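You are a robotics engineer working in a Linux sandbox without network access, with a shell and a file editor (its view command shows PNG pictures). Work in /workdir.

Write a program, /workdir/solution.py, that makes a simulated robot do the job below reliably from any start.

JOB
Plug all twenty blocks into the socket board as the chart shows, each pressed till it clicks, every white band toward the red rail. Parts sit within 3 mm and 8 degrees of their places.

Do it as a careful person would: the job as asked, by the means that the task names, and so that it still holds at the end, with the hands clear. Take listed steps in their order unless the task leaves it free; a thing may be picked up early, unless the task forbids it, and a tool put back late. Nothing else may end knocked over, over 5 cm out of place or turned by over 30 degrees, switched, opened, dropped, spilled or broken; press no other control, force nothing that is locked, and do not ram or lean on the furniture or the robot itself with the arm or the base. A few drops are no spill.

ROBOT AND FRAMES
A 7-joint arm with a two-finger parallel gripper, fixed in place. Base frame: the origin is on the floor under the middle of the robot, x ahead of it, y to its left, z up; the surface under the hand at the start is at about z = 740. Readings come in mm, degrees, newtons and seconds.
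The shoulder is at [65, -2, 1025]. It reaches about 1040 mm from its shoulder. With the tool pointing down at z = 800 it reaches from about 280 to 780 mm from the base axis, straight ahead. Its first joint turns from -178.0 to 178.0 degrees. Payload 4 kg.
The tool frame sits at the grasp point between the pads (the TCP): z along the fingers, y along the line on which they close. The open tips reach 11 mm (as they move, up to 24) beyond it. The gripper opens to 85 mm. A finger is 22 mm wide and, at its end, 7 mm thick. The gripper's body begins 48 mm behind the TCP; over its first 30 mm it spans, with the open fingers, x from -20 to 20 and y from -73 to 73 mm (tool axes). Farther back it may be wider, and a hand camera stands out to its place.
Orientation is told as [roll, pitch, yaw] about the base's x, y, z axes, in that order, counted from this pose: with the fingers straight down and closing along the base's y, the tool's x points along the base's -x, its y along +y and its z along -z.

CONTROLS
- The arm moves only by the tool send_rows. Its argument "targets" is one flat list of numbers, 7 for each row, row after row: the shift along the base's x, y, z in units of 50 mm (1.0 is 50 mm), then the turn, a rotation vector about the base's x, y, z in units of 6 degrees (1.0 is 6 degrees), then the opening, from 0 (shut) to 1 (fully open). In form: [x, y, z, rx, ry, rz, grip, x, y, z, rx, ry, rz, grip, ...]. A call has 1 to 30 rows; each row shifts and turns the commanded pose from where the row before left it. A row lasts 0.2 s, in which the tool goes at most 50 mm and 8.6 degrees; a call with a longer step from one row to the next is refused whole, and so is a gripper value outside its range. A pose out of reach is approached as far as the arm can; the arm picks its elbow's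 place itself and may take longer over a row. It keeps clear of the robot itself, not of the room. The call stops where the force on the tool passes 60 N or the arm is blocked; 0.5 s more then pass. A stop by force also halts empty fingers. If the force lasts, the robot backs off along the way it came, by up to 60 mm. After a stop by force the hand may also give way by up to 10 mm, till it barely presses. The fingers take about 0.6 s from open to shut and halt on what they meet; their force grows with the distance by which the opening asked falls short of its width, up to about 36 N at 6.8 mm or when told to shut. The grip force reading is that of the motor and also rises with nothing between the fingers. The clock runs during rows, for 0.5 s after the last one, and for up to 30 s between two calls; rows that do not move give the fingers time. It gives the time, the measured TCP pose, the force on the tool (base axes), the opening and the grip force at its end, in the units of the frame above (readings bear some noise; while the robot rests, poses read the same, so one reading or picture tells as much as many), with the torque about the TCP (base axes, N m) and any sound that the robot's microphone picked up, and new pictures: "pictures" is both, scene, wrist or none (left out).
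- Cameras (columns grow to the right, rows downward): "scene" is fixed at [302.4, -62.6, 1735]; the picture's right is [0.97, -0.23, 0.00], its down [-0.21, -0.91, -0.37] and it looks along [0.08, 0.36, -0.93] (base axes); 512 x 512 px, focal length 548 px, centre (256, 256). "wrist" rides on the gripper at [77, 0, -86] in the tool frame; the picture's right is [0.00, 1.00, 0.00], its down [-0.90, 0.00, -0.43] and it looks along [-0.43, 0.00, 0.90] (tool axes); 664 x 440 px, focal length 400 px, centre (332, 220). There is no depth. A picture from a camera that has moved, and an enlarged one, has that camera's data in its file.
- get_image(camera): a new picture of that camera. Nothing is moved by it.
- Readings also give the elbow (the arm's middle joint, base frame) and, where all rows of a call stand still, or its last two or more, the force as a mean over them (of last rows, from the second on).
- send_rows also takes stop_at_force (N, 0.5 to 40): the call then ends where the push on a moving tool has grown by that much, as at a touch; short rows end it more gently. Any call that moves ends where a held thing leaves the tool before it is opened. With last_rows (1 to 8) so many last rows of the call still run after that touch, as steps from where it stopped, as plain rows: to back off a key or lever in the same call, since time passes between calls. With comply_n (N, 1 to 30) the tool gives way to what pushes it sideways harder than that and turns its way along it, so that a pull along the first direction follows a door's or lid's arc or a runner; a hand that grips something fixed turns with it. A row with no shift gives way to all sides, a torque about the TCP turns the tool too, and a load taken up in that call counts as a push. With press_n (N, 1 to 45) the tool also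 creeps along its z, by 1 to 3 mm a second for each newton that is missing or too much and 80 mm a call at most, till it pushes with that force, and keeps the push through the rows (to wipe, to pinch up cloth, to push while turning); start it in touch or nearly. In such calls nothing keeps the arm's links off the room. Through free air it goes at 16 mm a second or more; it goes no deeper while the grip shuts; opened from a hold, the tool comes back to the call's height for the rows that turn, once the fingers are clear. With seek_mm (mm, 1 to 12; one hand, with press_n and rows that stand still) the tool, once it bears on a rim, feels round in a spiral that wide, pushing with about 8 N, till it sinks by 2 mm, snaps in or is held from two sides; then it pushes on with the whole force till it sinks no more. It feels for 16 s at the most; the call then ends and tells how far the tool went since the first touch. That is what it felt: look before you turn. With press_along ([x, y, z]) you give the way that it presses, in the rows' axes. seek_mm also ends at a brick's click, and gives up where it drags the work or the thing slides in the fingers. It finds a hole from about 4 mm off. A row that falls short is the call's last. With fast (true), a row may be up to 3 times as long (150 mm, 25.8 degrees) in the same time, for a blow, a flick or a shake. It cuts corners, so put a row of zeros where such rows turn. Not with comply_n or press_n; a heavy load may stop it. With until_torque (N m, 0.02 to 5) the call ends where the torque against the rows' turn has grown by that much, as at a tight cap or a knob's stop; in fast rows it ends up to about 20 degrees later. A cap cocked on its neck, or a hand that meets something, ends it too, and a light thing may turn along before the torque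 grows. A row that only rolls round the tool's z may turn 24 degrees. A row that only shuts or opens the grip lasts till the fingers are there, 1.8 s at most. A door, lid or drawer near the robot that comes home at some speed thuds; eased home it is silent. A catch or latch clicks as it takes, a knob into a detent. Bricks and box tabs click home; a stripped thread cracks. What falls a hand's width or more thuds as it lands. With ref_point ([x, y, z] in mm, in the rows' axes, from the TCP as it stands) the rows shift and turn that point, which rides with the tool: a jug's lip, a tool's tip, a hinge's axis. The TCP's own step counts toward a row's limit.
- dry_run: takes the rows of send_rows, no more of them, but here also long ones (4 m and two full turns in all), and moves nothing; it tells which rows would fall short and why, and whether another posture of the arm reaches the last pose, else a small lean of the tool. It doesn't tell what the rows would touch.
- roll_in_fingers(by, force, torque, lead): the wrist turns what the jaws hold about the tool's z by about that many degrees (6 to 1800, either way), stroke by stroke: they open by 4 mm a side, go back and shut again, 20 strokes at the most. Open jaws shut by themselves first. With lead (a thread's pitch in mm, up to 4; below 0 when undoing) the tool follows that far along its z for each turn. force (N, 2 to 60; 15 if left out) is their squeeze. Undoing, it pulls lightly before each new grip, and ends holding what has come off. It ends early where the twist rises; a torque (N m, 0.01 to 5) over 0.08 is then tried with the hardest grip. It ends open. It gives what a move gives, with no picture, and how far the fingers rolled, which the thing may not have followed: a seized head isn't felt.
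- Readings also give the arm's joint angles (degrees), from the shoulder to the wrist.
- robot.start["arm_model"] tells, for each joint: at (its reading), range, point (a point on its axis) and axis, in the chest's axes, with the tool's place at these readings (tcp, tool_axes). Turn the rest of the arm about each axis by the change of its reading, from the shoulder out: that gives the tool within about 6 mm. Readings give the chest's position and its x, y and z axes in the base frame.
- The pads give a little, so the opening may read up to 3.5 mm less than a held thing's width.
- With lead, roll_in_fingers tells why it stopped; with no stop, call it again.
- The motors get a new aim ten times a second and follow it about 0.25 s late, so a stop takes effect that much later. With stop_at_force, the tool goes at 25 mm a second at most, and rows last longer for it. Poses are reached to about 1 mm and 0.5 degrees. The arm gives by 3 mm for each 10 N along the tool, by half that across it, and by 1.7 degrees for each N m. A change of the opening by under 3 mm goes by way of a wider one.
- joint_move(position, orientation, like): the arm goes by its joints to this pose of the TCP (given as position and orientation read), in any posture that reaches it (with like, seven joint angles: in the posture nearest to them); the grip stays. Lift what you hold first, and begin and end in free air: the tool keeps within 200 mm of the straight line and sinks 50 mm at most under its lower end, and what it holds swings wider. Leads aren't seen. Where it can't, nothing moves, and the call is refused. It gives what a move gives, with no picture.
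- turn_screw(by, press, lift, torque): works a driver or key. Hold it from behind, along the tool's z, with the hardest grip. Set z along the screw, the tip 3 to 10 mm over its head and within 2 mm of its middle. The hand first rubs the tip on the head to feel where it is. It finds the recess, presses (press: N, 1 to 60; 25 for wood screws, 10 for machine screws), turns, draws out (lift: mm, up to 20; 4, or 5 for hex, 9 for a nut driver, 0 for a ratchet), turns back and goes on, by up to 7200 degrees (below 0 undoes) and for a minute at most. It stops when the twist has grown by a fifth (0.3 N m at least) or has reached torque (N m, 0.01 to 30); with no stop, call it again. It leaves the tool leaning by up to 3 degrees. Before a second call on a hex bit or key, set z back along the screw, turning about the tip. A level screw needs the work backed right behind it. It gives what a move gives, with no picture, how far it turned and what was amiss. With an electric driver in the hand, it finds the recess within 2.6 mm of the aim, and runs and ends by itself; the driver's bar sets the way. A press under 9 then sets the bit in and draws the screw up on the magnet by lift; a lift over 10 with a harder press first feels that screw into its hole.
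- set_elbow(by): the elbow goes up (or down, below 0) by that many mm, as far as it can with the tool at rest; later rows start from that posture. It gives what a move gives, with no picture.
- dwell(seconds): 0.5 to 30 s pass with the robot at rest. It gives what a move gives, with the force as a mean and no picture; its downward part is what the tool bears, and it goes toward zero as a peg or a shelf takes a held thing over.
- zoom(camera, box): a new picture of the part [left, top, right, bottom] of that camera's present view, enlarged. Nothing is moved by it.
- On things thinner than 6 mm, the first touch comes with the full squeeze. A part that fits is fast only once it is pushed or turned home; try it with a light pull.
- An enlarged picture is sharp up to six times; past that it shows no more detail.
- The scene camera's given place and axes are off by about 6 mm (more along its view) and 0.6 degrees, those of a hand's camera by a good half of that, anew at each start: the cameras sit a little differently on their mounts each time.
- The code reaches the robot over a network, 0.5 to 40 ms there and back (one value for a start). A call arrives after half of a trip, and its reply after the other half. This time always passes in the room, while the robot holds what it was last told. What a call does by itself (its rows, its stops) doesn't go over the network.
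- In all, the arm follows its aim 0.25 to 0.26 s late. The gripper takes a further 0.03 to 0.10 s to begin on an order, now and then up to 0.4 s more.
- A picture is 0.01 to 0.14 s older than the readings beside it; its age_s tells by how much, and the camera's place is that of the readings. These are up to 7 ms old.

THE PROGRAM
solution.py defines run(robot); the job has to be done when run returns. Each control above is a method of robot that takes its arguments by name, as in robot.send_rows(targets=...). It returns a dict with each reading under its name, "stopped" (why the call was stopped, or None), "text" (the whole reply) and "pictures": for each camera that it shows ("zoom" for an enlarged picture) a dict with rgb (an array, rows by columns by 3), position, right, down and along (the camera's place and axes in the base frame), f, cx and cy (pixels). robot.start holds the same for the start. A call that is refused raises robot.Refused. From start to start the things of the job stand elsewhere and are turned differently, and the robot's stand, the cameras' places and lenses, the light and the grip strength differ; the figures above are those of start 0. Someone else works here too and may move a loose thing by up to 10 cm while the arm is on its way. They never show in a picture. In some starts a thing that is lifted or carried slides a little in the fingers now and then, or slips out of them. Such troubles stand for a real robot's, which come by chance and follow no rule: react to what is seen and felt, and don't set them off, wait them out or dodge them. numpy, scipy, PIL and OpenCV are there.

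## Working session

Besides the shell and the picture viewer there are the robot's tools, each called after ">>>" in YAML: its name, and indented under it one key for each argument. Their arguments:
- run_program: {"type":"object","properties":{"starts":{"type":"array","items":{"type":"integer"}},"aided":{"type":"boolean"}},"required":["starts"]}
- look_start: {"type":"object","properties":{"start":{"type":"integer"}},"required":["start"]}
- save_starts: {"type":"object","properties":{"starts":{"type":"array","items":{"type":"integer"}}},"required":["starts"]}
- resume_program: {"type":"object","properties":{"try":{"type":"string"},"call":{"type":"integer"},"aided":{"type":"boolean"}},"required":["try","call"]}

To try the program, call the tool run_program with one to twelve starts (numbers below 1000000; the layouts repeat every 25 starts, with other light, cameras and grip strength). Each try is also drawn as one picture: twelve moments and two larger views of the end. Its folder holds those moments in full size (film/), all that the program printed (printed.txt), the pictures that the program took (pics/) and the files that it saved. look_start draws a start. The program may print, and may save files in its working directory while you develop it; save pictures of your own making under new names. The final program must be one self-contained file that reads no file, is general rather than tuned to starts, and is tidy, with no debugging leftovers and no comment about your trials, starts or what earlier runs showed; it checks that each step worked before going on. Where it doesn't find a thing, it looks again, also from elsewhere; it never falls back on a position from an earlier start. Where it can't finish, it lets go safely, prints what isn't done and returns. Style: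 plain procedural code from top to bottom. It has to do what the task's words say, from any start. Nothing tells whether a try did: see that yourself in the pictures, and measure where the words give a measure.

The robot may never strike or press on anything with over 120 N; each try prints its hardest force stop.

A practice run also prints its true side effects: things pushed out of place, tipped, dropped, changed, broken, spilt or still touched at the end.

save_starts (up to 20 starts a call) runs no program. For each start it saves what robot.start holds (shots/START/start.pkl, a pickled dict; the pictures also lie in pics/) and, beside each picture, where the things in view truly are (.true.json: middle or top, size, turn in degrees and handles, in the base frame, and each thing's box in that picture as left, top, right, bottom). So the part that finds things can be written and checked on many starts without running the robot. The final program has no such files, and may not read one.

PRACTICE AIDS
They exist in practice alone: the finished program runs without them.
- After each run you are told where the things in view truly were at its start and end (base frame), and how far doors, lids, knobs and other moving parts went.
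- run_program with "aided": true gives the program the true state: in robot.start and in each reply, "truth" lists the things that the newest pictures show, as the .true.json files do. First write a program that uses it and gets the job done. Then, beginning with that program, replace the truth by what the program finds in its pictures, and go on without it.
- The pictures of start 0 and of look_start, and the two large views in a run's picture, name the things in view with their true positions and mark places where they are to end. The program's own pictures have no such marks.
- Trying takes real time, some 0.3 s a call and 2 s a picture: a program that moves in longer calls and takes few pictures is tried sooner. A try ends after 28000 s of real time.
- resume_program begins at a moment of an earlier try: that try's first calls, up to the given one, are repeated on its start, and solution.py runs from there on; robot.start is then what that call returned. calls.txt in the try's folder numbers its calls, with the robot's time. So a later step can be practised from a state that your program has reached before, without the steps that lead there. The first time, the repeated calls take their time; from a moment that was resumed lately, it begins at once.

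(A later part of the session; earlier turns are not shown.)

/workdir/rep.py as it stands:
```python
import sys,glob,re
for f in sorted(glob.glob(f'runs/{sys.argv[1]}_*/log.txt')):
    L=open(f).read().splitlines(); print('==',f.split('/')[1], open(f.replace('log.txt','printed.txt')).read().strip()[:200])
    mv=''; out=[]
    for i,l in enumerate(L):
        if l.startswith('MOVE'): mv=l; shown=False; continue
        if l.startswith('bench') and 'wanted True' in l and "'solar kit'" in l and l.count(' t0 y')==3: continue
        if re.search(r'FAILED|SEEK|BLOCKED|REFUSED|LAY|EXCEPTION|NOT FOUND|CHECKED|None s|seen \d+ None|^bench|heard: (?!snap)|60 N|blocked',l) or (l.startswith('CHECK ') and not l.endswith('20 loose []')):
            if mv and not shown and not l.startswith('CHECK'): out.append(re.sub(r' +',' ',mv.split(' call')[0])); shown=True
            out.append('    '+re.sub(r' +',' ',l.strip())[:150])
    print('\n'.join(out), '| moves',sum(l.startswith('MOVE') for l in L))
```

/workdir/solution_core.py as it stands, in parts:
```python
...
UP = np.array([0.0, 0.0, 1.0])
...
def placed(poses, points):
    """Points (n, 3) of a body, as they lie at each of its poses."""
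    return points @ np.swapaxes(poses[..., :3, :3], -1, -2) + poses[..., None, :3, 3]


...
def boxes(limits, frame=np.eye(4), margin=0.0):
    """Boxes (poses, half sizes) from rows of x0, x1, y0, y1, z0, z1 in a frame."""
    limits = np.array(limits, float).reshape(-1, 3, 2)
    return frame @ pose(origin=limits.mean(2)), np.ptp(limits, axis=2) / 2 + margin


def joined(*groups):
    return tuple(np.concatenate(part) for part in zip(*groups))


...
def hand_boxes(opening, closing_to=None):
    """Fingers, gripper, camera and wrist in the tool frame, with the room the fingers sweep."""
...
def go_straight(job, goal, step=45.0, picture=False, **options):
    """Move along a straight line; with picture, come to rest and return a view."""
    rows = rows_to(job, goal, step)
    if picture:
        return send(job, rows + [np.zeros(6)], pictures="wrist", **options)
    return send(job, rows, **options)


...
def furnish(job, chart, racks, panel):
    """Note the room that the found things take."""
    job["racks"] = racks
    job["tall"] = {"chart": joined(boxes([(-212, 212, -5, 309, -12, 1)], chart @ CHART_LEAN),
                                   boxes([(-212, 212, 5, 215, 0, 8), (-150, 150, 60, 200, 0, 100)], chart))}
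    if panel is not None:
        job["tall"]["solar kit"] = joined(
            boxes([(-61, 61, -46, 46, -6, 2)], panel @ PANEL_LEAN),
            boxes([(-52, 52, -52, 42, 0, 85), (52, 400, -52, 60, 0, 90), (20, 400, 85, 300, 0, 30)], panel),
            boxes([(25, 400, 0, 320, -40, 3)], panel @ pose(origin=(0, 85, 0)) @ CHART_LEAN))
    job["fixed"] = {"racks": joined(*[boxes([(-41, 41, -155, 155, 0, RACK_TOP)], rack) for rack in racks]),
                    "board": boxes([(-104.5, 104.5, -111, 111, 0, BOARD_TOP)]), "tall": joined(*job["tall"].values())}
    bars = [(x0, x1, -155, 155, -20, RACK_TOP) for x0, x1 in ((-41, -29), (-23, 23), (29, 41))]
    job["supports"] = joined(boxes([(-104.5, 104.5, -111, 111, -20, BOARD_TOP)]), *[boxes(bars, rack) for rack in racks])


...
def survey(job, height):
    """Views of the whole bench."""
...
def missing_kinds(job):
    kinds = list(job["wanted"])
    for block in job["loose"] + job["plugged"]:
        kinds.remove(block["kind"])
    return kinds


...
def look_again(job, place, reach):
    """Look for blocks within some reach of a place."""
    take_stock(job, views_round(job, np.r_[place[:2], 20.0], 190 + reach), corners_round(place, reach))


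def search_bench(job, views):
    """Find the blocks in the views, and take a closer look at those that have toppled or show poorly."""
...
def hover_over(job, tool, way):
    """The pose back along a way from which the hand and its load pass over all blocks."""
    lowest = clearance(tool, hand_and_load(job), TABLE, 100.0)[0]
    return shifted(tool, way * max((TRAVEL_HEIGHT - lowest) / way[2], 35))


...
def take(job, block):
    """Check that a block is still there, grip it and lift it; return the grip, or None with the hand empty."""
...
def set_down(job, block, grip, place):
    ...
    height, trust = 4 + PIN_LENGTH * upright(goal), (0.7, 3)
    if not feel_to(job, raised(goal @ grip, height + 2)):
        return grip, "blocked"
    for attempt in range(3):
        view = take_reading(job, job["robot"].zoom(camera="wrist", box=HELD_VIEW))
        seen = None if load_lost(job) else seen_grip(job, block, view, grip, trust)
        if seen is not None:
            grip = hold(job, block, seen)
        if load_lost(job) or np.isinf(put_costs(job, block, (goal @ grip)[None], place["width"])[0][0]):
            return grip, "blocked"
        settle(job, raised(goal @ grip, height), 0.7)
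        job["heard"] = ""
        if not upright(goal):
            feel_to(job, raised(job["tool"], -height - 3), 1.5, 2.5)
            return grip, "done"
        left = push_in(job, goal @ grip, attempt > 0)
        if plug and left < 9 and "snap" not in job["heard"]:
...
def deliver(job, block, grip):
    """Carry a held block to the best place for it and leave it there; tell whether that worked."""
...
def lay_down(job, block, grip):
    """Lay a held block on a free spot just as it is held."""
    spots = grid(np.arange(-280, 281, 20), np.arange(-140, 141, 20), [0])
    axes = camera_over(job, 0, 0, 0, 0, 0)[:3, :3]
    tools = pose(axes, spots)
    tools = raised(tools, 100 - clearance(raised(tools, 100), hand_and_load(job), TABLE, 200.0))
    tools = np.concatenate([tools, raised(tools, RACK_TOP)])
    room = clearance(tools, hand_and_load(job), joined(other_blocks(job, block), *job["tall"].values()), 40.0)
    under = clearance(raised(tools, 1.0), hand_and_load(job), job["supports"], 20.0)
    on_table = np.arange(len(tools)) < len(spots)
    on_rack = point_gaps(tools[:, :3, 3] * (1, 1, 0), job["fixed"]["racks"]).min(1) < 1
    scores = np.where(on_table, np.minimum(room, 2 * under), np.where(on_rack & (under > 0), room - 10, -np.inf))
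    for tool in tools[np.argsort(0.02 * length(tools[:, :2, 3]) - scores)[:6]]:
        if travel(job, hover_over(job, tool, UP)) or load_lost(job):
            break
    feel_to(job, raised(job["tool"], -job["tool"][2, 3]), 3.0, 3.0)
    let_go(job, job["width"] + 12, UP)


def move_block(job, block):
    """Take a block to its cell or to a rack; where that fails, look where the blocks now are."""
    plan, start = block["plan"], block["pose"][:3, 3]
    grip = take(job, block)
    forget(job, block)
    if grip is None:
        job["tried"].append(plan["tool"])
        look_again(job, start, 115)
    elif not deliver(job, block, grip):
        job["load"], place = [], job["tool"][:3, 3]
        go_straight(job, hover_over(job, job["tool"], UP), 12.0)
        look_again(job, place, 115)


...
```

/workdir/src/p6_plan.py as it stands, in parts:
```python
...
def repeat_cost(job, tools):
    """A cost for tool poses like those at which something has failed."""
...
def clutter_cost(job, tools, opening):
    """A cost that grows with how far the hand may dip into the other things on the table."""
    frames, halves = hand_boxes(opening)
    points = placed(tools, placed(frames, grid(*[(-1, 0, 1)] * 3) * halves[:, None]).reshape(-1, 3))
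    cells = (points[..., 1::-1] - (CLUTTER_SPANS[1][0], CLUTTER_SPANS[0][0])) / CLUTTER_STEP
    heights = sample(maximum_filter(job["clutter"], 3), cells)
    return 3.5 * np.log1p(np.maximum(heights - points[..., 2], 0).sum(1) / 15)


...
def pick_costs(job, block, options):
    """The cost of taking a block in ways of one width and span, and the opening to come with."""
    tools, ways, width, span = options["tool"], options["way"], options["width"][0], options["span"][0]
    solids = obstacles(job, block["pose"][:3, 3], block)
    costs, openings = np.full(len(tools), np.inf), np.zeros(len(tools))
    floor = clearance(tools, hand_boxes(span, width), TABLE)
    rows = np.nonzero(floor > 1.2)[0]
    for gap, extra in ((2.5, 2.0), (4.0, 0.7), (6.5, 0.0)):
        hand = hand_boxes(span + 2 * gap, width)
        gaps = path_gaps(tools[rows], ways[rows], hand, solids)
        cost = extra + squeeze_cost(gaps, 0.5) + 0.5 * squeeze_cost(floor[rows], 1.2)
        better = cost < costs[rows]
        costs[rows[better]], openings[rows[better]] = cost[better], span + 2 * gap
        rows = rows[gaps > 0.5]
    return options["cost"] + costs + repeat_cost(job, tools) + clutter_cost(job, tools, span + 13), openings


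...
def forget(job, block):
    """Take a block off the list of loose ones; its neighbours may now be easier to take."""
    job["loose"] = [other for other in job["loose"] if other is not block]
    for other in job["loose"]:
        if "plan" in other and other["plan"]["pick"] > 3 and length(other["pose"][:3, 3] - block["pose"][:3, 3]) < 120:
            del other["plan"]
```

>>> run_program:
  starts: [133,134,135,136,149,172,156,171,139,140,141,142]

```text
start 133: the program ran to its end; ended at 1083 s after 532 calls; force stops 0; side effects: none; picture: runs/019_start133/film.png
truly, at the start (base frame, mm): toggle block middle [352.0, 216.0, 763.0], turned 52.0 degrees; resistor block middle [402.0, 187.0, 758.0], turned -149.0 degrees; diode block middle [339.0, 617.0, 749.0], turned 14.0 degrees; red lamp block middle [630.0, 92.0, 761.0], turned -90.0 degrees; push button block middle [420.0, 238.0, 759.0], turned -147.0 degrees; link block middle [741.0, 208.0, 749.0], turned 148.0 degrees; power resistor block middle [212.0, 421.0, 760.0], turned 70.0 degrees; green lamp block middle [554.0, 41.0, 761.0], turned -140.0 degrees; toggle block middle [376.0, 288.0, 763.0], turned -108.0 degrees; dimmer block middle [482.0, 660.0, 762.0], turned -59.0 degrees; resistor block middle [460.0, 224.0, 749.0], turned -78.0 degrees; yellow lamp block middle [298.0, 508.0, 761.0], turned -3.0 degrees; push button block middle [721.0, 246.0, 749.0], turned 134.0 degrees; diode block middle [282.0, 296.0, 758.0], turned 52.0 degrees; link block middle [674.0, 378.0, 757.0], turned -79.0 degrees; buzzer block middle [499.0, 576.0, 761.0], turned 112.0 degrees
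truly, at the end (base frame, mm): toggle block middle [496.0, 480.0, 768.0], turned -45.0 degrees; resistor block middle [484.0, 350.0, 763.0], turned -45.0 degrees; diode block middle [549.0, 356.0, 763.0], turned -45.0 degrees; red lamp block middle [390.0, 374.0, 766.0], turned -45.0 degrees; push button block middle [585.0, 391.0, 764.0], turned 135.0 degrees; link block middle [490.0, 415.0, 763.0], turned -45.0 degrees; power resistor block middle [455.0, 380.0, 765.0], turned 135.0 degrees; green lamp block middle [419.0, 344.0, 766.0], turned -45.0 degrees; toggle block middle [555.0, 421.0, 768.0], turned 135.0 degrees; dimmer block middle [520.0, 385.0, 767.0], turned 135.0 degrees; resistor block middle [460.0, 445.0, 763.0], turned 135.0 degrees; yellow lamp block middle [449.0, 315.0, 766.0], turned -44.0 degrees; push button block middle [525.0, 450.0, 764.0], turned 136.0 degrees; diode block middle [425.0, 409.0, 763.0], turned -45.0 degrees; link block middle [514.0, 320.0, 763.0], turned 135.0 degrees; buzzer block middle [479.0, 285.0, 765.0], turned -45.0 degrees

start 134: the program ran to its end; ended at 1044 s after 515 calls; force stops 0; side effects: none; picture: runs/019_start134/film.png
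truly, at the start (base frame, mm): toggle block middle [547.0, 535.0, 763.0], turned 66.0 degrees; resistor block middle [621.0, 436.0, 758.0], turned 107.0 degrees; diode block middle [304.0, 502.0, 759.0], turned 46.0 degrees; red lamp block middle [477.0, 178.0, 749.0], turned 26.0 degrees; push button block middle [558.0, 45.0, 759.0], turned 52.0 degrees; link block middle [626.0, 327.0, 757.0], turned 134.0 degrees; power resistor block middle [393.0, 605.0, 760.0], turned -172.0 degrees; green lamp block middle [710.0, 195.0, 761.0], turned 51.0 degrees; toggle block middle [261.0, 310.0, 763.0], turned 166.0 degrees; dimmer block middle [212.0, 390.0, 762.0], turned 54.0 degrees; resistor block middle [658.0, 157.0, 758.0], turned 32.0 degrees; yellow lamp block middle [470.0, 651.0, 761.0], turned -45.0 degrees; push button block middle [408.0, 211.0, 759.0], turned 124.0 degrees; diode block middle [356.0, 247.0, 758.0], turned -61.0 degrees; link block middle [598.0, 95.0, 757.0], turned 116.0 degrees; buzzer block middle [585.0, 500.0, 760.0], turned 122.0 degrees
truly, at the end (base frame, mm): toggle block middle [555.0, 421.0, 768.0], turned 135.0 degrees; resistor block middle [460.0, 445.0, 763.0], turned -45.0 degrees; diode block middle [549.0, 356.0, 763.0], turned -45.0 degrees; red lamp block middle [390.0, 374.0, 766.0], turned -45.0 degrees; push button block middle [525.0, 450.0, 764.0], turned -45.0 degrees; link block middle [514.0, 320.0, 763.0], turned -45.0 degrees; power resistor block middle [455.0, 380.0, 765.0], turned 135.0 degrees; green lamp block middle [419.0, 344.0, 766.0], turned -45.0 degrees; toggle block middle [496.0, 480.0, 768.0], turned 135.0 degrees; dimmer block middle [520.0, 385.0, 767.0], turned 136.0 degrees; resistor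 block middle [484.0, 350.0, 763.0], turned 135.0 degrees; yellow lamp block middle [449.0, 315.0, 766.0], turned -45.0 degrees; push button block middle [585.0, 391.0, 764.0], turned 135.0 degrees; diode block middle [425.0, 409.0, 763.0], turned -45.0 degrees; link block middle [490.0, 415.0, 763.0], turned 135.0 degrees; buzzer block middle [479.0, 285.0, 765.0], turned -45.0 degrees

start 135: the program ran to its end; ended at 1084 s after 539 calls; force stops 0; side effects: none; picture: runs/019_start135/film.png
truly, at the start (base frame, mm): toggle block middle [294.0, 249.0, 763.0], turned 20.0 degrees; resistor block middle [674.0, 186.0, 758.0], turned -57.0 degrees; diode block middle [148.0, 338.0, 758.0], turned 49.0 degrees; red lamp block middle [436.0, 100.0, 761.0], turned 33.0 degrees; push button block middle [551.0, 73.0, 759.0], turned -48.0 degrees; link block middle [630.0, 388.0, 757.0], turned -91.0 degrees; power resistor block middle [369.0, 405.0, 753.0], turned -45.0 degrees; green lamp block middle [759.0, 310.0, 761.0], turned 148.0 degrees; toggle block middle [336.0, 214.0, 763.0], turned -108.0 degrees; dimmer block middle [279.0, 312.0, 762.0], turned 42.0 degrees; resistor block middle [616.0, 109.0, 758.0], turned -145.0 degrees; yellow lamp block middle [439.0, 610.0, 749.0], turned 1.0 degrees; push button block middle [598.0, 434.0, 759.0], turned 176.0 degrees; diode block middle [392.0, 128.0, 758.0], turned -69.0 degrees; link block middle [749.0, 210.0, 757.0], turned 178.0 degrees; buzzer block middle [391.0, 472.0, 762.0], turned -45.0 degrees
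truly, at the end (base frame, mm): toggle block middle [460.0, 445.0, 768.0], turned 135.0 degrees; resistor block middle [449.0, 315.0, 763.0], turned -45.0 degrees; diode block middle [390.0, 374.0, 763.0], turned -44.0 degrees; red lamp block middle [354.0, 339.0, 766.0], turned -45.0 degrees; push button block middle [490.0, 415.0, 764.0], turned -45.0 degrees; link block middle [479.0, 285.0, 763.0], turned 135.0 degrees; power resistor block middle [544.0, 291.0, 765.0], turned -45.0 degrees; green lamp block middle [384.0, 309.0, 766.0], turned -45.0 degrees; toggle block middle [520.0, 385.0, 768.0], turned 135.0 degrees; dimmer block middle [484.0, 350.0, 767.0], turned -45.0 degrees; resistor block middle [425.0, 409.0, 763.0], turned -45.0 degrees; yellow lamp block middle [414.0, 279.0, 766.0], turned -45.0 degrees; push button block middle [549.0, 356.0, 764.0], turned -45.0 degrees; diode block middle [514.0, 320.0, 763.0], turned -46.0 degrees; link block middle [455.0, 380.0, 763.0], turned 135.0 degrees; buzzer block middle [443.0, 250.0, 765.0], turned -45.0 degrees

start 136: the program ran to its end; ended at 1038 s after 530 calls; force stops 0; side effects: none; picture: runs/019_start136/film.png
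truly, at the start (base frame, mm): toggle block middle [635.0, 10.0, 763.0], turned -172.0 degrees; resistor block middle [816.0, 287.0, 758.0], turned 132.0 degrees; diode block middle [370.0, 78.0, 758.0], turned -94.0 degrees; red lamp block middle [325.0, 178.0, 761.0], turned -85.0 degrees; push button block middle [695.0, 84.0, 749.0], turned -155.0 degrees; link block middle [602.0, -30.0, 757.0], turned 131.0 degrees; power resistor block middle [528.0, 388.0, 760.0], turned -28.0 degrees; green lamp block middle [419.0, 12.0, 749.0], turned -37.0 degrees; toggle block middle [273.0, 213.0, 763.0], turned 168.0 degrees; dimmer block middle [626.0, 291.0, 762.0], turned -71.0 degrees; resistor block middle [765.0, 214.0, 758.0], turned -149.0 degrees; yellow lamp block middle [209.0, 354.0, 761.0], turned 48.0 degrees; push button block middle [612.0, 369.0, 759.0], turned -53.0 degrees; diode block middle [249.0, 381.0, 758.0], turned -51.0 degrees; link block middle [525.0, -37.0, 757.0], turned -158.0 degrees; buzzer block middle [285.0, 431.0, 749.0], turned 4.0 degrees
truly, at the end (base frame, mm): toggle block middle [460.0, 374.0, 768.0], turned -45.0 degrees; resistor block middle [449.0, 244.0, 763.0], turned -45.0 degrees; diode block middle [514.0, 250.0, 763.0], turned -45.0 degrees; red lamp block middle [354.0, 268.0, 766.0], turned -45.0 degrees; push button block middle [549.0, 285.0, 764.0], turned -45.0 degrees; link block middle [455.0, 309.0, 763.0], turned 135.0 degrees; power resistor block middle [544.0, 220.0, 765.0], turned 135.0 degrees; green lamp block middle [384.0, 238.0, 766.0], turned -45.0 degrees; toggle block middle [520.0, 315.0, 768.0], turned 135.0 degrees; dimmer block middle [484.0, 279.0, 767.0], turned -45.0 degrees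; resistor block middle [425.0, 339.0, 763.0], turned 135.0 degrees; yellow lamp block middle [414.0, 209.0, 766.0], turned -44.0 degrees; push button block middle [490.0, 344.0, 764.0], turned -45.0 degrees; diode block middle [390.0, 303.0, 763.0], turned -45.0 degrees; link block middle [479.0, 214.0, 763.0], turned 135.0 degrees; buzzer block middle [443.0, 179.0, 765.0], turned -45.0 degrees

start 149: the program ran to its end; ended at 983 s after 501 calls; force stops 0; side effects: none; picture: runs/019_start149/film.png
truly, at the start (base frame, mm): toggle block middle [308.0, 411.0, 754.0], turned 134.0 degrees; resistor block middle [495.0, 487.0, 758.0], turned -72.0 degrees; diode block middle [99.0, 359.0, 758.0], turned 21.0 degrees; red lamp block middle [484.0, 24.0, 761.0], turned -97.0 degrees; push button block middle [410.0, 34.0, 759.0], turned -134.0 degrees; link block middle [415.0, 176.0, 758.0], turned -111.0 degrees; power resistor block middle [319.0, 161.0, 760.0], turned 60.0 degrees; green lamp block middle [589.0, 152.0, 761.0], turned 79.0 degrees; toggle block middle [278.0, 196.0, 763.0], turned -13.0 degrees; dimmer block middle [222.0, 322.0, 762.0], turned -146.0 degrees; resistor block middle [505.0, 77.0, 758.0], turned -78.0 degrees; yellow lamp block middle [127.0, 417.0, 761.0], turned 150.0 degrees; push button block middle [565.0, 407.0, 759.0], turned 12.0 degrees; diode block middle [179.0, 291.0, 758.0], turned 115.0 degrees; link block middle [680.0, 256.0, 757.0], turned -22.0 degrees; buzzer block middle [211.0, 497.0, 760.0], turned -113.0 degrees
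truly, at the end (base frame, mm): toggle block middle [390.0, 445.0, 768.0], turned -45.0 degrees; resistor block middle [378.0, 315.0, 763.0], turned 134.0 degrees; diode block middle [319.0, 374.0, 763.0], turned -45.0 degrees; red lamp block middle [284.0, 339.0, 766.0], turned -45.0 degrees; push button block middle [479.0, 356.0, 764.0], turned 135.0 degrees; link block middle [384.0, 380.0, 763.0], turned 135.0 degrees; power resistor block middle [473.0, 291.0, 765.0], turned 135.0 degrees; green lamp block middle [313.0, 309.0, 766.0], turned -45.0 degrees; toggle block middle [449.0, 385.0, 768.0], turned -45.0 degrees; dimmer block middle [414.0, 350.0, 767.0], turned 135.0 degrees; resistor block middle [354.0, 409.0, 763.0], turned -45.0 degrees; yellow lamp block middle [343.0, 279.0, 766.0], turned -45.0 degrees; push button block middle [419.0, 415.0, 764.0], turned -45.0 degrees; diode block middle [443.0, 320.0, 763.0], turned -45.0 degrees; link block middle [408.0, 285.0, 763.0], turned -45.0 degrees; buzzer block middle [373.0, 250.0, 765.0], turned -45.0 degrees

start 172: the program ran to its end; ended at 1220 s after 546 calls; force stops 0; side effects: none; picture: runs/019_start172/film.png
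truly, at the start (base frame, mm): toggle block middle [688.0, 101.0, 763.0], turned 163.0 degrees; resistor block middle [286.0, 408.0, 756.0], turned 63.0 degrees; diode block middle [621.0, 599.0, 758.0], turned 53.0 degrees; red lamp block middle [237.0, 206.0, 749.0], turned -14.0 degrees; push button block middle [622.0, 98.0, 759.0], turned -83.0 degrees; link block middle [305.0, 271.0, 757.0], turned 37.0 degrees; power resistor block middle [249.0, 579.0, 760.0], turned 48.0 degrees; green lamp block middle [499.0, 231.0, 762.0], turned 15.0 degrees; toggle block middle [277.0, 459.0, 763.0], turned -125.0 degrees; dimmer block middle [311.0, 328.0, 762.0], turned 165.0 degrees; resistor block middle [415.0, 2.0, 758.0], turned 7.0 degrees; yellow lamp block middle [506.0, 619.0, 761.0], turned -40.0 degrees; push button block middle [257.0, 282.0, 759.0], turned -17.0 degrees; diode block middle [414.0, 618.0, 758.0], turned 39.0 degrees; link block middle [408.0, 66.0, 757.0], turned -160.0 degrees; buzzer block middle [614.0, 287.0, 760.0], turned -15.0 degrees
truly, at the end (base frame, mm): toggle block middle [540.0, 355.0, 768.0], turned 90.0 degrees; resistor block middle [490.0, 439.0, 763.0], turned 90.0 degrees; diode block middle [440.0, 439.0, 763.0], turned -90.0 degrees; red lamp block middle [390.0, 439.0, 766.0], turned -90.0 degrees; push button block middle [540.0, 397.0, 764.0], turned 90.0 degrees; link block middle [440.0, 313.0, 763.0], turned 90.0 degrees; power resistor block middle [440.0, 397.0, 765.0], turned 90.0 degrees; green lamp block middle [390.0, 397.0, 766.0], turned -90.0 degrees; toggle block middle [540.0, 439.0, 768.0], turned -90.0 degrees; dimmer block middle [490.0, 355.0, 767.0], turned 90.0 degrees; resistor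 block middle [440.0, 355.0, 763.0], turned 90.0 degrees; yellow lamp block middle [390.0, 355.0, 766.0], turned -90.0 degrees; push button block middle [540.0, 313.0, 764.0], turned -90.0 degrees; diode block middle [490.0, 313.0, 763.0], turned -90.0 degrees; link block middle [490.0, 397.0, 763.0], turned 90.0 degrees; buzzer block middle [390.0, 313.0, 765.0], turned -90.0 degrees

start 156: the program ran to its end; ended at 1239 s after 625 calls; force stops 0; side effects: none; picture: runs/019_start156/film.png
truly, at the start (base frame, mm): toggle block middle [325.0, 217.0, 763.0], turned 17.0 degrees; resistor block middle [379.0, 239.0, 758.0], turned 68.0 degrees; diode block middle [236.0, 535.0, 752.0], turned -92.0 degrees; red lamp block middle [791.0, 256.0, 761.0], turned 116.0 degrees; push button block middle [604.0, 98.0, 759.0], turned -94.0 degrees; link block middle [438.0, 83.0, 757.0], turned 11.0 degrees; power resistor block middle [311.0, 287.0, 760.0], turned 57.0 degrees; green lamp block middle [678.0, 346.0, 749.0], turned -145.0 degrees; toggle block middle [167.0, 340.0, 763.0], turned -141.0 degrees; dimmer block middle [369.0, 404.0, 755.0], turned 139.0 degrees; resistor block middle [527.0, 190.0, 760.0], turned 37.0 degrees; yellow lamp block middle [325.0, 538.0, 761.0], turned -139.0 degrees; push button block middle [390.0, 132.0, 749.0], turned -170.0 degrees; diode block middle [185.0, 422.0, 758.0], turned 46.0 degrees; link block middle [725.0, 204.0, 757.0], turned -84.0 degrees; buzzer block middle [391.0, 472.0, 762.0], turned -45.0 degrees
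truly, at the end (base frame, mm): toggle block middle [460.0, 445.0, 768.0], turned 135.0 degrees; resistor block middle [449.0, 315.0, 763.0], turned -45.0 degrees; diode block middle [514.0, 320.0, 763.0], turned -45.0 degrees; red lamp block middle [354.0, 339.0, 766.0], turned -45.0 degrees; push button block middle [549.0, 356.0, 764.0], turned -45.0 degrees; link block middle [479.0, 285.0, 763.0], turned 135.0 degrees; power resistor block middle [419.0, 344.0, 765.0], turned 135.0 degrees; green lamp block middle [384.0, 309.0, 766.0], turned -45.0 degrees; toggle block middle [520.0, 385.0, 768.0], turned 135.0 degrees; dimmer block middle [484.0, 350.0, 767.0], turned 134.0 degrees; resistor block middle [425.0, 409.0, 763.0], turned 135.0 degrees; yellow lamp block middle [414.0, 279.0, 766.0], turned -45.0 degrees; push button block middle [490.0, 415.0, 764.0], turned -44.0 degrees; diode block middle [390.0, 374.0, 763.0], turned -46.0 degrees; link block middle [455.0, 380.0, 763.0], turned -46.0 degrees; buzzer block middle [443.0, 250.0, 765.0], turned -45.0 degrees

start 171: the program ran to its end; ended at 1415 s after 691 calls; force stops 0; side effects: none; picture: runs/019_start171/film.png
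truly, at the start (base frame, mm): toggle block middle [392.0, 227.0, 761.0], turned 102.0 degrees; resistor block middle [365.0, 553.0, 754.0], turned 169.0 degrees; diode block middle [128.0, 545.0, 749.0], turned 121.0 degrees; red lamp block middle [604.0, 233.0, 761.0], turned 139.0 degrees; push button block middle [437.0, 22.0, 759.0], turned -56.0 degrees; link block middle [229.0, 278.0, 757.0], turned -167.0 degrees; power resistor block middle [10.0, 425.0, 749.0], turned -27.0 degrees; green lamp block middle [438.0, 271.0, 762.0], turned -109.0 degrees; toggle block middle [368.0, 602.0, 749.0], turned 102.0 degrees; dimmer block middle [273.0, 216.0, 762.0], turned 74.0 degrees; resistor block middle [509.0, 150.0, 756.0], turned -154.0 degrees; yellow lamp block middle [126.0, 473.0, 761.0], turned 150.0 degrees; push button block middle [471.0, 137.0, 749.0], turned -93.0 degrees; diode block middle [186.0, 246.0, 758.0], turned -43.0 degrees; link block middle [472.0, 65.0, 757.0], turned 25.0 degrees; buzzer block middle [405.0, 651.0, 760.0], turned 142.0 degrees
truly, at the end (base frame, mm): toggle block middle [354.0, 480.0, 768.0], turned 135.0 degrees; resistor block middle [319.0, 445.0, 763.0], turned -46.0 degrees; diode block middle [284.0, 409.0, 763.0], turned -45.0 degrees; red lamp block middle [248.0, 374.0, 766.0], turned -45.0 degrees; push button block middle [443.0, 391.0, 764.0], turned 135.0 degrees; link block middle [349.0, 415.0, 763.0], turned -45.0 degrees; power resistor block middle [438.0, 326.0, 765.0], turned -45.0 degrees; green lamp block middle [278.0, 344.0, 766.0], turned -45.0 degrees; toggle block middle [414.0, 421.0, 768.0], turned -45.0 degrees; dimmer block middle [378.0, 385.0, 767.0], turned -45.0 degrees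; resistor block middle [343.0, 350.0, 763.0], turned -45.0 degrees; yellow lamp block middle [308.0, 315.0, 766.0], turned -45.0 degrees; push button block middle [384.0, 450.0, 764.0], turned -46.0 degrees; diode block middle [408.0, 356.0, 763.0], turned -45.0 degrees; link block middle [373.0, 320.0, 763.0], turned -45.0 degrees; buzzer block middle [337.0, 285.0, 765.0], turned -45.0 degrees

start 139: the program ran to its end; ended at 1051 s after 527 calls; force stops 0; side effects: none; picture: runs/019_start139/film.png
truly, at the start (base frame, mm): toggle block middle [675.0, 149.0, 763.0], turned 81.0 degrees; resistor block middle [425.0, 132.0, 758.0], turned 132.0 degrees; diode block middle [365.0, 532.0, 760.0], turned 49.0 degrees; red lamp block middle [363.0, 242.0, 761.0], turned -9.0 degrees; push button block middle [349.0, 155.0, 759.0], turned -41.0 degrees; link block middle [504.0, -13.0, 756.0], turned -93.0 degrees; power resistor block middle [286.0, 526.0, 760.0], turned -114.0 degrees; green lamp block middle [775.0, 280.0, 761.0], turned 107.0 degrees; toggle block middle [277.0, 259.0, 763.0], turned -132.0 degrees; dimmer block middle [557.0, 449.0, 762.0], turned 99.0 degrees; resistor block middle [402.0, 176.0, 758.0], turned -110.0 degrees; yellow lamp block middle [183.0, 379.0, 761.0], turned 128.0 degrees; push button block middle [722.0, 206.0, 759.0], turned 175.0 degrees; diode block middle [224.0, 268.0, 758.0], turned -38.0 degrees; link block middle [625.0, 91.0, 757.0], turned 118.0 degrees; buzzer block middle [379.0, 415.0, 756.0], turned -55.0 degrees
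truly, at the end (base frame, mm): toggle block middle [520.0, 385.0, 768.0], turned -45.0 degrees; resistor block middle [425.0, 409.0, 763.0], turned 135.0 degrees; diode block middle [514.0, 320.0, 763.0], turned -44.0 degrees; red lamp block middle [354.0, 339.0, 766.0], turned -45.0 degrees; push button block middle [490.0, 415.0, 764.0], turned 135.0 degrees; link block middle [455.0, 380.0, 763.0], turned 135.0 degrees; power resistor block middle [544.0, 291.0, 765.0], turned 135.0 degrees; green lamp block middle [384.0, 309.0, 766.0], turned -45.0 degrees; toggle block middle [460.0, 445.0, 768.0], turned 135.0 degrees; dimmer block middle [484.0, 350.0, 767.0], turned 135.0 degrees; resistor block middle [449.0, 315.0, 763.0], turned -45.0 degrees; yellow lamp block middle [414.0, 279.0, 766.0], turned -45.0 degrees; push button block middle [549.0, 356.0, 764.0], turned 135.0 degrees; diode block middle [390.0, 374.0, 763.0], turned -46.0 degrees; link block middle [479.0, 285.0, 763.0], turned -45.0 degrees; buzzer block middle [443.0, 250.0, 765.0], turned -45.0 degrees

start 140: the program ran to its end; ended at 1002 s after 494 calls; force stops 0; side effects: none; picture: runs/019_start140/film.png
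truly, at the start (base frame, mm): toggle block middle [798.0, 204.0, 763.0], turned -71.0 degrees; resistor block middle [570.0, 373.0, 758.0], turned -64.0 degrees; diode block middle [283.0, 176.0, 749.0], turned -85.0 degrees; red lamp block middle [680.0, 81.0, 761.0], turned 169.0 degrees; push button block middle [602.0, 41.0, 759.0], turned 114.0 degrees; link block middle [498.0, -69.0, 757.0], turned -9.0 degrees; power resistor block middle [188.0, 325.0, 760.0], turned 0.0 degrees; green lamp block middle [737.0, 152.0, 761.0], turned -69.0 degrees; toggle block middle [230.0, 362.0, 763.0], turned 148.0 degrees; dimmer block middle [373.0, 520.0, 762.0], turned 142.0 degrees; resistor block middle [548.0, 168.0, 758.0], turned -103.0 degrees; yellow lamp block middle [354.0, 438.0, 763.0], turned -45.0 degrees; push button block middle [321.0, 189.0, 759.0], turned -124.0 degrees; diode block middle [498.0, 496.0, 756.0], turned -135.0 degrees; link block middle [642.0, 309.0, 757.0], turned -46.0 degrees; buzzer block middle [453.0, 423.0, 761.0], turned 21.0 degrees
truly, at the end (base frame, mm): toggle block middle [520.0, 315.0, 768.0], turned -45.0 degrees; resistor block middle [425.0, 339.0, 763.0], turned -45.0 degrees; diode block middle [514.0, 250.0, 763.0], turned -45.0 degrees; red lamp block middle [354.0, 268.0, 766.0], turned -45.0 degrees; push button block middle [490.0, 344.0, 764.0], turned 135.0 degrees; link block middle [455.0, 309.0, 763.0], turned 135.0 degrees; power resistor block middle [544.0, 220.0, 765.0], turned 134.0 degrees; green lamp block middle [384.0, 238.0, 766.0], turned -44.0 degrees; toggle block middle [460.0, 374.0, 768.0], turned 135.0 degrees; dimmer block middle [484.0, 279.0, 767.0], turned 136.0 degrees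; resistor block middle [449.0, 244.0, 763.0], turned 135.0 degrees; yellow lamp block middle [414.0, 209.0, 766.0], turned -45.0 degrees; push button block middle [549.0, 285.0, 764.0], turned 135.0 degrees; diode block middle [390.0, 303.0, 763.0], turned -45.0 degrees; link block middle [479.0, 214.0, 763.0], turned -44.0 degrees; buzzer block middle [443.0, 179.0, 765.0], turned -45.0 degrees

start 141: the program ran to its end; ended at 1111 s after 581 calls; force stops 0; side effects: none; picture: runs/019_start141/film.png
truly, at the start (base frame, mm): toggle block middle [254.0, 349.0, 749.0], turned -176.0 degrees; resistor block middle [733.0, 301.0, 758.0], turned 82.0 degrees; diode block middle [187.0, 416.0, 759.0], turned 120.0 degrees; red lamp block middle [375.0, 209.0, 761.0], turned -144.0 degrees; push button block middle [544.0, 125.0, 749.0], turned 110.0 degrees; link block middle [605.0, 376.0, 757.0], turned -58.0 degrees; power resistor block middle [429.0, 670.0, 760.0], turned 48.0 degrees; green lamp block middle [663.0, 255.0, 761.0], turned -97.0 degrees; toggle block middle [435.0, 194.0, 763.0], turned 155.0 degrees; dimmer block middle [592.0, 516.0, 762.0], turned 47.0 degrees; resistor block middle [621.0, 142.0, 758.0], turned -6.0 degrees; yellow lamp block middle [453.0, 559.0, 761.0], turned 139.0 degrees; push button block middle [342.0, 249.0, 759.0], turned -34.0 degrees; diode block middle [297.0, 297.0, 758.0], turned -60.0 degrees; link block middle [765.0, 347.0, 757.0], turned 46.0 degrees; buzzer block middle [408.0, 252.0, 760.0], turned -12.0 degrees
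truly, at the end (base frame, mm): toggle block middle [520.0, 456.0, 768.0], turned -44.0 degrees; resistor block middle [449.0, 385.0, 763.0], turned -45.0 degrees; diode block middle [514.0, 391.0, 763.0], turned -46.0 degrees; red lamp block middle [354.0, 409.0, 766.0], turned -45.0 degrees; push button block middle [549.0, 426.0, 764.0], turned 135.0 degrees; link block middle [455.0, 450.0, 763.0], turned 135.0 degrees; power resistor block middle [544.0, 361.0, 765.0], turned 135.0 degrees; green lamp block middle [384.0, 380.0, 766.0], turned -45.0 degrees; toggle block middle [460.0, 515.0, 768.0], turned 135.0 degrees; dimmer block middle [484.0, 421.0, 767.0], turned -45.0 degrees; resistor block middle [425.0, 480.0, 763.0], turned 135.0 degrees; yellow lamp block middle [414.0, 350.0, 766.0], turned -45.0 degrees; push button block middle [490.0, 486.0, 764.0], turned -45.0 degrees; diode block middle [390.0, 445.0, 763.0], turned -44.0 degrees; link block middle [479.0, 356.0, 763.0], turned -45.0 degrees; buzzer block middle [443.0, 320.0, 765.0], turned -45.0 degrees

start 142: the program ran to its end; ended at 986 s after 512 calls; force stops 0; side effects: none; picture: runs/019_start142/film.png
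truly, at the start (base frame, mm): toggle block middle [578.0, 256.0, 764.0], turned -110.0 degrees; resistor block middle [614.0, 411.0, 749.0], turned 142.0 degrees; diode block middle [70.0, 426.0, 758.0], turned -81.0 degrees; red lamp block middle [643.0, 264.0, 761.0], turned -52.0 degrees; push button block middle [519.0, 158.0, 759.0], turned -68.0 degrees; link block middle [317.0, 256.0, 757.0], turned 28.0 degrees; power resistor block middle [261.0, 604.0, 760.0], turned -29.0 degrees; green lamp block middle [529.0, 108.0, 761.0], turned -40.0 degrees; toggle block middle [447.0, 578.0, 763.0], turned 58.0 degrees; dimmer block middle [226.0, 302.0, 762.0], turned -47.0 degrees; resistor block middle [577.0, 182.0, 758.0], turned 64.0 degrees; yellow lamp block middle [166.0, 530.0, 761.0], turned 132.0 degrees; push button block middle [693.0, 341.0, 759.0], turned -41.0 degrees; diode block middle [332.0, 176.0, 758.0], turned -166.0 degrees; link block middle [438.0, 86.0, 757.0], turned -75.0 degrees; buzzer block middle [373.0, 583.0, 762.0], turned -110.0 degrees
truly, at the end (base frame, mm): toggle block middle [449.0, 456.0, 768.0], turned 135.0 degrees; resistor block middle [354.0, 480.0, 763.0], turned 135.0 degrees; diode block middle [319.0, 445.0, 763.0], turned -45.0 degrees; red lamp block middle [284.0, 409.0, 766.0], turned -45.0 degrees; push button block middle [419.0, 486.0, 764.0], turned -45.0 degrees; link block middle [384.0, 450.0, 763.0], turned 135.0 degrees; power resistor block middle [349.0, 415.0, 765.0], turned -45.0 degrees; green lamp block middle [313.0, 380.0, 766.0], turned -45.0 degrees; toggle block middle [390.0, 515.0, 768.0], turned 136.0 degrees; dimmer block middle [414.0, 421.0, 767.0], turned -45.0 degrees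; resistor block middle [378.0, 385.0, 763.0], turned -45.0 degrees; yellow lamp block middle [343.0, 350.0, 766.0], turned -45.0 degrees; push button block middle [479.0, 426.0, 764.0], turned 135.0 degrees; diode block middle [443.0, 391.0, 763.0], turned -45.0 degrees; link block middle [408.0, 356.0, 763.0], turned -45.0 degrees; buzzer block middle [373.0, 320.0, 765.0], turned -45.0 degrees
```

```bash
cd /workdir; python rep.py 019 | grep -v "push SEEK.*snap" | awk '/^MOVE/{m=$0; next} {if(m && $0 !~ /CHECK|^==/){print m}; m=""; print}' | cut -c1-160; grep -c SEEK runs/019_*/log.txt | tr '\n' ' '
```

```text
== 019_start133 
    CHECKED 20 call 531 t 1078.4 real 1324 cpu 176 | moves 23
== 019_start134 
MOVE 3 push button [ 267.4 -189. 23. ] t0 y98 c1.1/1.5 w18/31 tw0 0>0 cell 4
    joints FAILED [ 5. 37. 0. 92. 0. 51. 137.] [44. 57. 0. 50. 0. 74. 0.] [32. 51. -0. 63. 1. 67. 42.] 134.6
    leg FAILED ['joints'] [ 5. 37. 0. 92. 0. 51. 137.] [32. 51. -0. 63. 1. 67. 42.] the held thing left the tool; the commanded pose is now the measured o
    travel FAILED [-42.1 75.6 112.5] t179 y-90 calls 1 134.6 [32. 51. -0.4 62.8 0.6 67. 42.3]
    DELIVER FAILED 0.0 [ 81.9 23. 113.8] t179 y-60
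    CHECKED 20 call 514 t 1040.6 real 1265 cpu 158 | moves 24
== 019_start135 
MOVE 21 bulb [177.9 -80.6 26. ] t90 y-0 c4.3/9.8 w34/47 tw0 45>45 cell 19
    set_down 19 [ 84. -75. 28.] t0 y180 BLOCKED [-1.3 -1.5 21.7 0. -0.2 0. ] [ 0.7 -1. 0.1]
    set_down 19 [ 84. -75. 28.] t0 y-0 BLOCKED [ 0.8 0.8 19.2 -0.1 -0.5 -0.2] [0. 0.4 0.4]
    set_down 19 [ 84. -75. 28.] t0 y180 BLOCKED [-2.6 -1.4 20.1 -0.1 -0.1 -0.2] [-0.5 -0.1 -0.5]
    CHECKED 20 call 535 t 1080.5 real 1365 cpu 181 | moves 22
== 019_start136 
    CHECKED 20 call 527 t 1034.0 real 1297 cpu 169 | moves 23
== 019_start139 
    CHECKED 20 call 525 t 1046.3 real 1340 cpu 181 | moves 23
== 019_start140 
    CHECKED 20 call 493 t 997.7 real 1350 cpu 174 | moves 22
== 019_start141 
    leg FAILED ['gently'] [30. 61. 0. 21. 1. 74. -2.] [22. 64. 1. 19. 0. 60. -2.] None
    CHECKED 20 call 579 t 1107.8 real 1458 cpu 203 | moves 23
== 019_start142 
MOVE 22 push button [254. 165.9 23. ] t0 y4 c1.8/6.4 w34/47 tw0 8>8 cell 12
    set_down 12 [42. 75. 28.] t0 y-0 BLOCKED [-1.5 -0.9 23. -0.5 -0.3 0.4] [ 0.7 -0.1 -0.3]
    CHECKED 20 call 507 t 982.2 real 1236 cpu 153 | moves 22
== 019_start149 
    leg FAILED ['straight'] [ 94. 1. 2. 130. 13. 25. -24.] [ 80. -12. 4. 141. 19. 28. -34.] None
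MOVE 11 bulb [-229.6 143.6 23.8] t6 y45 c1.3/1.7 w18/31 tw0 6>0 cell 19
    leg FAILED ['straight'] [66. 60. -8. 46. 12. 78. 17.] [ 33. 28. -0. 109. 0. 43. 12.] None
MOVE 21 link [-203.5 -79.5 25. ] t0 y180 c1.4/1.7 w18/31 tw0 0>0 cell 14
    leg FAILED ['straight'] [ 79. 23. 12. 106. 16. 46. -41.] [ 77. -19. 17. 136. 30. 33. -41.] None
    CHECKED 20 call 500 t 979.7 real 1290 cpu 163 | moves 21
== 019_start156 
    joints FAILED [ 38. 23. 22. 119. -12. 43. 10.] [102. 21. 0. 133. 38. 27. -74.] [ 94. 21. 3. 131. 32. 29. -63.] 55.7
    leg FAILED ['joints'] [ 38. 23. 22. 119. -12. 43. 10.] [ 94. 21. 3. 131. 32. 29. -63.] None
MOVE 23 diode [-303.1 -23.2 10.8] t103 y133 c19.2/25.7 w34/47 tw0 51>52 cell None
    TAKE FAILED
    CHECKED 20 call 619 t 1234.4 real 1423 cpu 214 | moves 26
== 019_start171 
    joints FAILED [20. 45. -8. 53. 8. 58. -6.] [124. 23. 0. 117. 28. 37. -58.] [ 84. 32. -4. 93. 22. 45. -40.] 297.7
    leg FAILED ['joints'] [20. 45. -8. 53. 8. 58. -6.] [ 84. 32. -4. 93. 22. 45. -40.] None
    joints FAILED [ 90. 31. -46. 116. 53. 51. -81.] [ 103. 20. 0. 140. 104. 5. -117.] [ 91. 31. -41. 118. 60. 46. -85.] 95.4
    leg FAILED ['joints'] [ 90. 31. -46. 116. 53. 51. -81.] [ 91. 31. -41. 118. 60. 46. -85.] None
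MOVE 13 diode [ -37.5 -208.8 23. ] t0 y1 c1.3/1.7 w18/31 tw0 8>8 cell 13
    travel FAILED [ 42.3 28. 113. ] t173 y-90 calls 1 0.8 [45.3 42.1 -0.1 82.2 -0.1 63.5 -0.7]
    DELIVER FAILED 0.0 [ 42.9 27.4 113. ] t172 y-91
    CHECKED 20 call 679 t 1412.0 real 1632 cpu 233 | moves 29
== 019_start172 
MOVE 5 resistor [ -54.9 -177.7 11.2] t150 y-27 c2.6/16.1 w34/47 tw0 15>45 cell None
    joints FAILED [60. 46. -3. 78. 3. 72. -1.] [-10. 29. 0. 127. -61. 53. 149.] [ 54. 26. 8. 117. -11. 33. 42.] 166.5
    leg FAILED ['joints', 'straight'] [60. 46. -3. 78. 3. 72. -1.] [ 54. 26. 8. 117. -11. 33. 42.] the held thing left the tool; the commanded pose is now
    travel FAILED [190.9 -78.9 94.7] t135 y-0 calls 1 161.3 [ 53.8 25.8 7.6 116.7 -11. 33.2 41.8]
    DELIVER FAILED 0.0 [ 45. -146.6 106.7] t174 y-10
    refit dimmer 4 [60, 63, 61, 62] None s0.27 p0.29 e0.35
    CHECKED 20 call 544 t 1215.9 real 1487 cpu 180 | moves 25
runs/019_start133/log.txt:1 runs/019_start134/log.txt:2 runs/019_start135/log.txt:1 runs/019_start136/log.txt:0 runs/019_start139/log.txt:0 runs/019_start140/log.txt:2 runs/019_start141/log.txt:2 runs/019_start142/log.txt:1 runs/019_start149/log.txt:1 runs/019_start156/log.txt:1 runs/019_start171/log.txt:3 runs/019_start172/log.txt:0 
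```

```bash
cd /workdir; awk '/^MOVE 21/{f=1} /^MOVE 22/{f=0} f' runs/019_start135/log.txt | sed 's/  */ /g' | cut -c1-140; echo; awk '/^MOVE 22/{f=1} /^CHECK /{f=0} f' runs/019_start142/log.txt | sed 's/  */ /g' | cut -c1-140
```

```text
MOVE 21 bulb [177.9 -80.6 26. ] t90 y-0 c4.3/9.8 w34/47 tw0 45>45 cell 19 call 468 t 912.5 real 1216 cpu 166
 open 47.0 46.6 [ 0.1 -0.6 0.3]
 refit bulb 1 [108] [ 0.4 0.1 0. 0. -0. 0.3] s0.96 p0.87 e0.71
 feel 30.1 -> [-0.1 -0.3 0.4 0.3 0.3 -0. ] [ 0.9 0.6 -1.1] True
 feel 18.4 -> [-0.1 -0.1 -0. -0.1 0.1 -0. ] [-0.6 0.1 0. ] True
 open 0.0 33.6 [ 0.3 -1.4 0. ]
 seen 109 [-0. -0. 0.2 0. 0.6 -0.1] [0.9] (0.7, 3)
 feel 41.6 -> [-1. -1.2 0.8 0.1 -0.1 -0.1] [ 0.7 -1. 0.1] True
 seen 110 [ 0. -0.2 -0. 0.1 -0. 0.1] [0.93] (0.7, 3)
 set_down 19 [ 84. -75. 28.] t0 y180 BLOCKED [-1.3 -1.5 21.7 0. -0.2 0. ] [ 0.7 -1. 0.1]
 joints split 2 [ 3. 50. -3. 74. -31. 88. 139.] [ 58. 37. 0. 102. 50. 65. -136.]
 feel 43.8 -> [ 0.5 1. -1.9 -0.1 -0.1 -0.4] [0. 0.4 0.4] True
 seen 111 [-0.2 -0.2 -0. 0. -0.3 0.1] [0.89] (0.7, 3)
 set_down 19 [ 84. -75. 28.] t0 y-0 BLOCKED [ 0.8 0.8 19.2 -0.1 -0.5 -0.2] [0. 0.4 0.4]
 joints split 2 [ 57. 37. -0. 102. 51. 65. -136.] [ 5. 50. 0. 75. -33. 89. 140.]
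 feel 41.1 -> [-2.3 -0.9 -0.9 0. 0.2 -0.1] [-0.5 -0.1 -0.5] True
 seen 112 [-0.2 -0.2 0. 0. -0.3 -0.1] [0.91] (0.7, 3)
 set_down 19 [ 84. -75. 28.] t0 y180 BLOCKED [-2.6 -1.4 20.1 -0.1 -0.1 -0.2] [-0.5 -0.1 -0.5]
 joints split 2 [ 3. 50. -4. 74. -31. 88. 139.] [ 58. 37. 0. 102. 50. 65. -136.]
 feel 40.7 -> [-0.6 -0.1 1.5 -0.2 0. -0.4] [0.6 0.2 0.3] True
 seen 113 [-0.2 0. -0. -0.1 -0.3 0.1] [0.88] (0.7, 3)
 feel 2.9 -> [-0.6 -0.8 -0.3 0.2 -0.1 -0.3] [-0.1 0. 0.1] True
 feel 0.6 -> [ 0.3 0.5 -0.1 0.1 -0.1 0.3] [ 0.1 -0.3 1. ] True
 ! 503 ['heard: snap'] [-2. 0.1 3.6] 33.6
 feel 21.9 -> [-0.4 0.1 2.4 -0.1 0.1 0.1] [-2. 0.1 3.6] True
 push [ 0.1 0.2 18.9 0.2 -0.1 0.2] left -0.6 [-2. 0.1 3.6] heard: snap
 set_down 19 [ 84. -75. 28.] t0 y-0 done [-0.3 0.4 -0.6 0. -0. 0.2] [-2. 0.1 3.6]
 open 38.0 37.7 [-0.5 0.1 -0.1]

MOVE 22 push button [254. 165.9 23. ] t0 y4 c1.8/6.4 w34/47 tw0 8>8 cell 12 call 475 t 914.5 real 1175 cpu 148
 open 47.0 47.4 [-0.7 0.1 0.2]
 refit push button 1 [103] [ 0.5 0.6 -0. 0. 0. -0.8] s0.80 p0.88 e0.60
 feel 32.7 -> [ 0.2 0.4 -0.8 -0.2 -0. 0. ] [ 0. -0.3 1.5] True
 feel 0.6 -> [ 0.2 0.2 -0.2 -0. -0. 0. ] [-0.3 0.1 -0.7] True
 feel 17.5 -> [ 0. -0.5 0.2 0.5 -0.1 0. ] [ 0.8 -0.4 0. ] True
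 open 0.0 33.9 [ 0.3 0. -0.9]
 seen 104 [ 0.3 -0.1 -0.8 0. -0.6 0.1] [0.79] (0.7, 3)
 feel 41.9 -> [-1.4 -1. 1.9 -0.3 -0. 0. ] [ 0.7 -0.1 -0.3] True
 seen 105 [ 0. 0.2 -0. -0.2 -0.3 0.4] [0.87] (0.7, 3)
 set_down 12 [42. 75. 28.] t0 y-0 BLOCKED [-1.5 -0.9 23. -0.5 -0.3 0.4] [ 0.7 -0.1 -0.3]
 feel 42.4 -> [ 0.4 0.7 -0.2 -0.1 0.1 0.2] [-0.5 -0.6 -0.3] True
 seen 106 [-0.3 -0.1 0.3 0.2 -0.3 0.2] [0.87] (0.7, 3)
 feel 1.6 -> [ 0.6 -0.4 0.4 0.1 -0.2 -0.3] [-0.5 0.5 -0.5] True
 feel 0.5 -> [-1.5 0.1 -0.6 0.1 -0.2 -0. ] [ 0.6 -0.3 -0.7] True
 feel 0.8 -> [-0.6 -0.2 -0.1 0.1 -0.2 -0.1] [-0. 0.7 0.2] True
 feel 0.7 -> [-0.2 0.4 -0.1 -0.2 0.3 0.3] [-0.7 -0.4 -0.1] True
 ! 496 ['heard: snap'] stopped in row 11: the force on the tool changed by as much as was ask [-2.1 2.9 0.2] 33.9
 feel 21.8 -> [-0.4 -0.3 2.2 0.3 0.4 0.1] [-2.1 2.9 0.2] False
 push [-0.6 0.3 18.8 -0.2 0.2 0.3] left -0.8 [-2.1 2.9 0.2] heard: snap
 set_down 12 [42. 75. 28.] t0 y180 done [-1.1 0. -0.8 0.1 0.6 0.4] [-2.1 2.9 0.2]
 open 38.0 37.9 [-0.6 -0.5 -0.7]
```

```bash
cd /workdir; python - <<'EOF'
def sub(path, old, new):
    s=open(path).read(); assert s.count(old)==1,(path,old,s.count(old)); open(path,'w').write(s.replace(old,new))
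sub('src/p8_work.py','''(goal @ grip)[None], place["width"])[0][0]):''','''(goal @ grip)[None], place["width"] - 1.5)[0][0]):''')
sub('src/p8_work.py','''    plan, start = block["plan"], block["pose"][:3, 3]
    grip = take(job, block)
    forget(job, block)
    if grip is None:
        job["tried"].append(plan["tool"])
        look_again(job, start, 115)
    elif not deliver(job, block, grip):
        job["load"], place = [], job["tool"][:3, 3]
        go_straight(job, hover_over(job, job["tool"], UP), 12.0)
        look_again(job, place, 115)
''','''    place, missing = block["pose"][:3, 3], len(missing_kinds(job))
    grip = take(job, block)
    forget(job, block)
    if grip is None:
        job["tried"].append(block["plan"]["tool"])
    elif deliver(job, block, grip):
        return
    else:
        job["load"], place = [], job["tool"][:3, 3]
        go_straight(job, hover_over(job, job["tool"], UP), 12.0)
    look_again(job, place, 115)
    if len(missing_kinds(job)) > missing:
        search_bench(job, survey(job, 300))
''')
sub('src/p8_work.py','''job["fixed"]["racks"]).min(1) < 1''','''job["fixed"]["racks"]).min(1, initial=np.inf) < 1''')
sub('src/p5_room.py','''    job["fixed"] = {"racks": joined(*[boxes(''','''    job["fixed"] = {"racks": joined(boxes([]), *[boxes(''')
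sub('src/p6_plan.py','''    return options["cost"] + costs + repeat_cost(job, tools) + clutter_cost(job, tools, span + 13), openings
''','''    rows = np.isfinite(costs)
    costs[rows] += repeat_cost(job, tools[rows]) + clutter_cost(job, tools[rows], span + 13)
    return options["cost"] + costs, openings
''')
sub('src/p6_plan.py','''    frames, halves = hand_boxes(opening)
    points = placed(tools,''','''    if not len(tools):
        return 0.0
    frames, halves = hand_boxes(opening)
    points = placed(tools,''')
EOF
cat src/p[0-9]*.py > solution_core.py
python - <<'EOF'
import ast,re,collections
s=open('/workdir/solution_core.py').read(); t=ast.parse(s)
names=collections.Counter(n.id for n in ast.walk(t) if isinstance(n,ast.Name) and isinstance(n.ctx,ast.Load))
for n in t.body:
    if isinstance(n,ast.FunctionDef) and not names[n.name]: print('unused fn',n.name)
    if isinstance(n,ast.Assign):
        for x in n.targets:
            if isinstance(x,ast.Name) and not names[x.id]: print('unused const',x.id)
    if isinstance(n,ast.FunctionDef):
        st={m.id for m in ast.walk(n) if isinstance(m,ast.Name) and isinstance(m.ctx,ast.Store)}|{a.arg for a in n.args.args}
        ld={m.id for m in ast.walk(n) if isinstance(m,ast.Name) and isinstance(m.ctx,ast.Load)}
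        if st-ld-{'_'}: print(n.name,'unused',st-ld)
print([ (i+1,len(l)) for i,l in enumerate(s.splitlines()) if len(l)>120])
print(sorted(set(re.findall(r'job\["(\w+)"\]',s))))
EOF
python g5.py 018_start137
```

```text
locate unused {'stage'}
seen_grip unused {'job'}
deliver unused {'attempt'}
lay_down unused {'grip'}
unused fn run
[(468, 125), (473, 121), (859, 122), (862, 125), (923, 125), (945, 123), (1074, 121), (1177, 121), (1212, 122), (1324, 124), (1466, 121)]
['arm', 'bench', 'clutter', 'fixed', 'force', 'gain', 'grounds', 'heard', 'home', 'joints', 'load', 'loose', 'mount_error', 'opening', 'paints', 'parked', 'plugged', 'racks', 'read', 'read_error', 'refused', 'robot', 'stopped', 'supports', 'tall', 'tool', 'tried', 'wanted', 'width']
018_start137 22 moves 72 s left [] [red la 247,-161 t90 c4.6/6.5 w34 37>52 cell] [link 238,-65 t112 c2.5/14.9 w34 7>15 side] [link 178,-20 t90 c4.7/6.6 w34 37>52 cell] [resist 36,183 t114 c2.7/14.8 w34 16>8 side] [resist 178,-20 t90 c4.7/6.6 w34 37>52 cell] [link 310,-110 t152 c3.3/22.1 w34 55>8 side] [link -178,-20 t90 c4.5/9.5 w34 60>30 cell] [light  249,104 t0 c4.2/4.6 w18 0>0 cell] [toggle 278,203 t0 c7.4/8.1 w18 TW9 24>23 cell]
```

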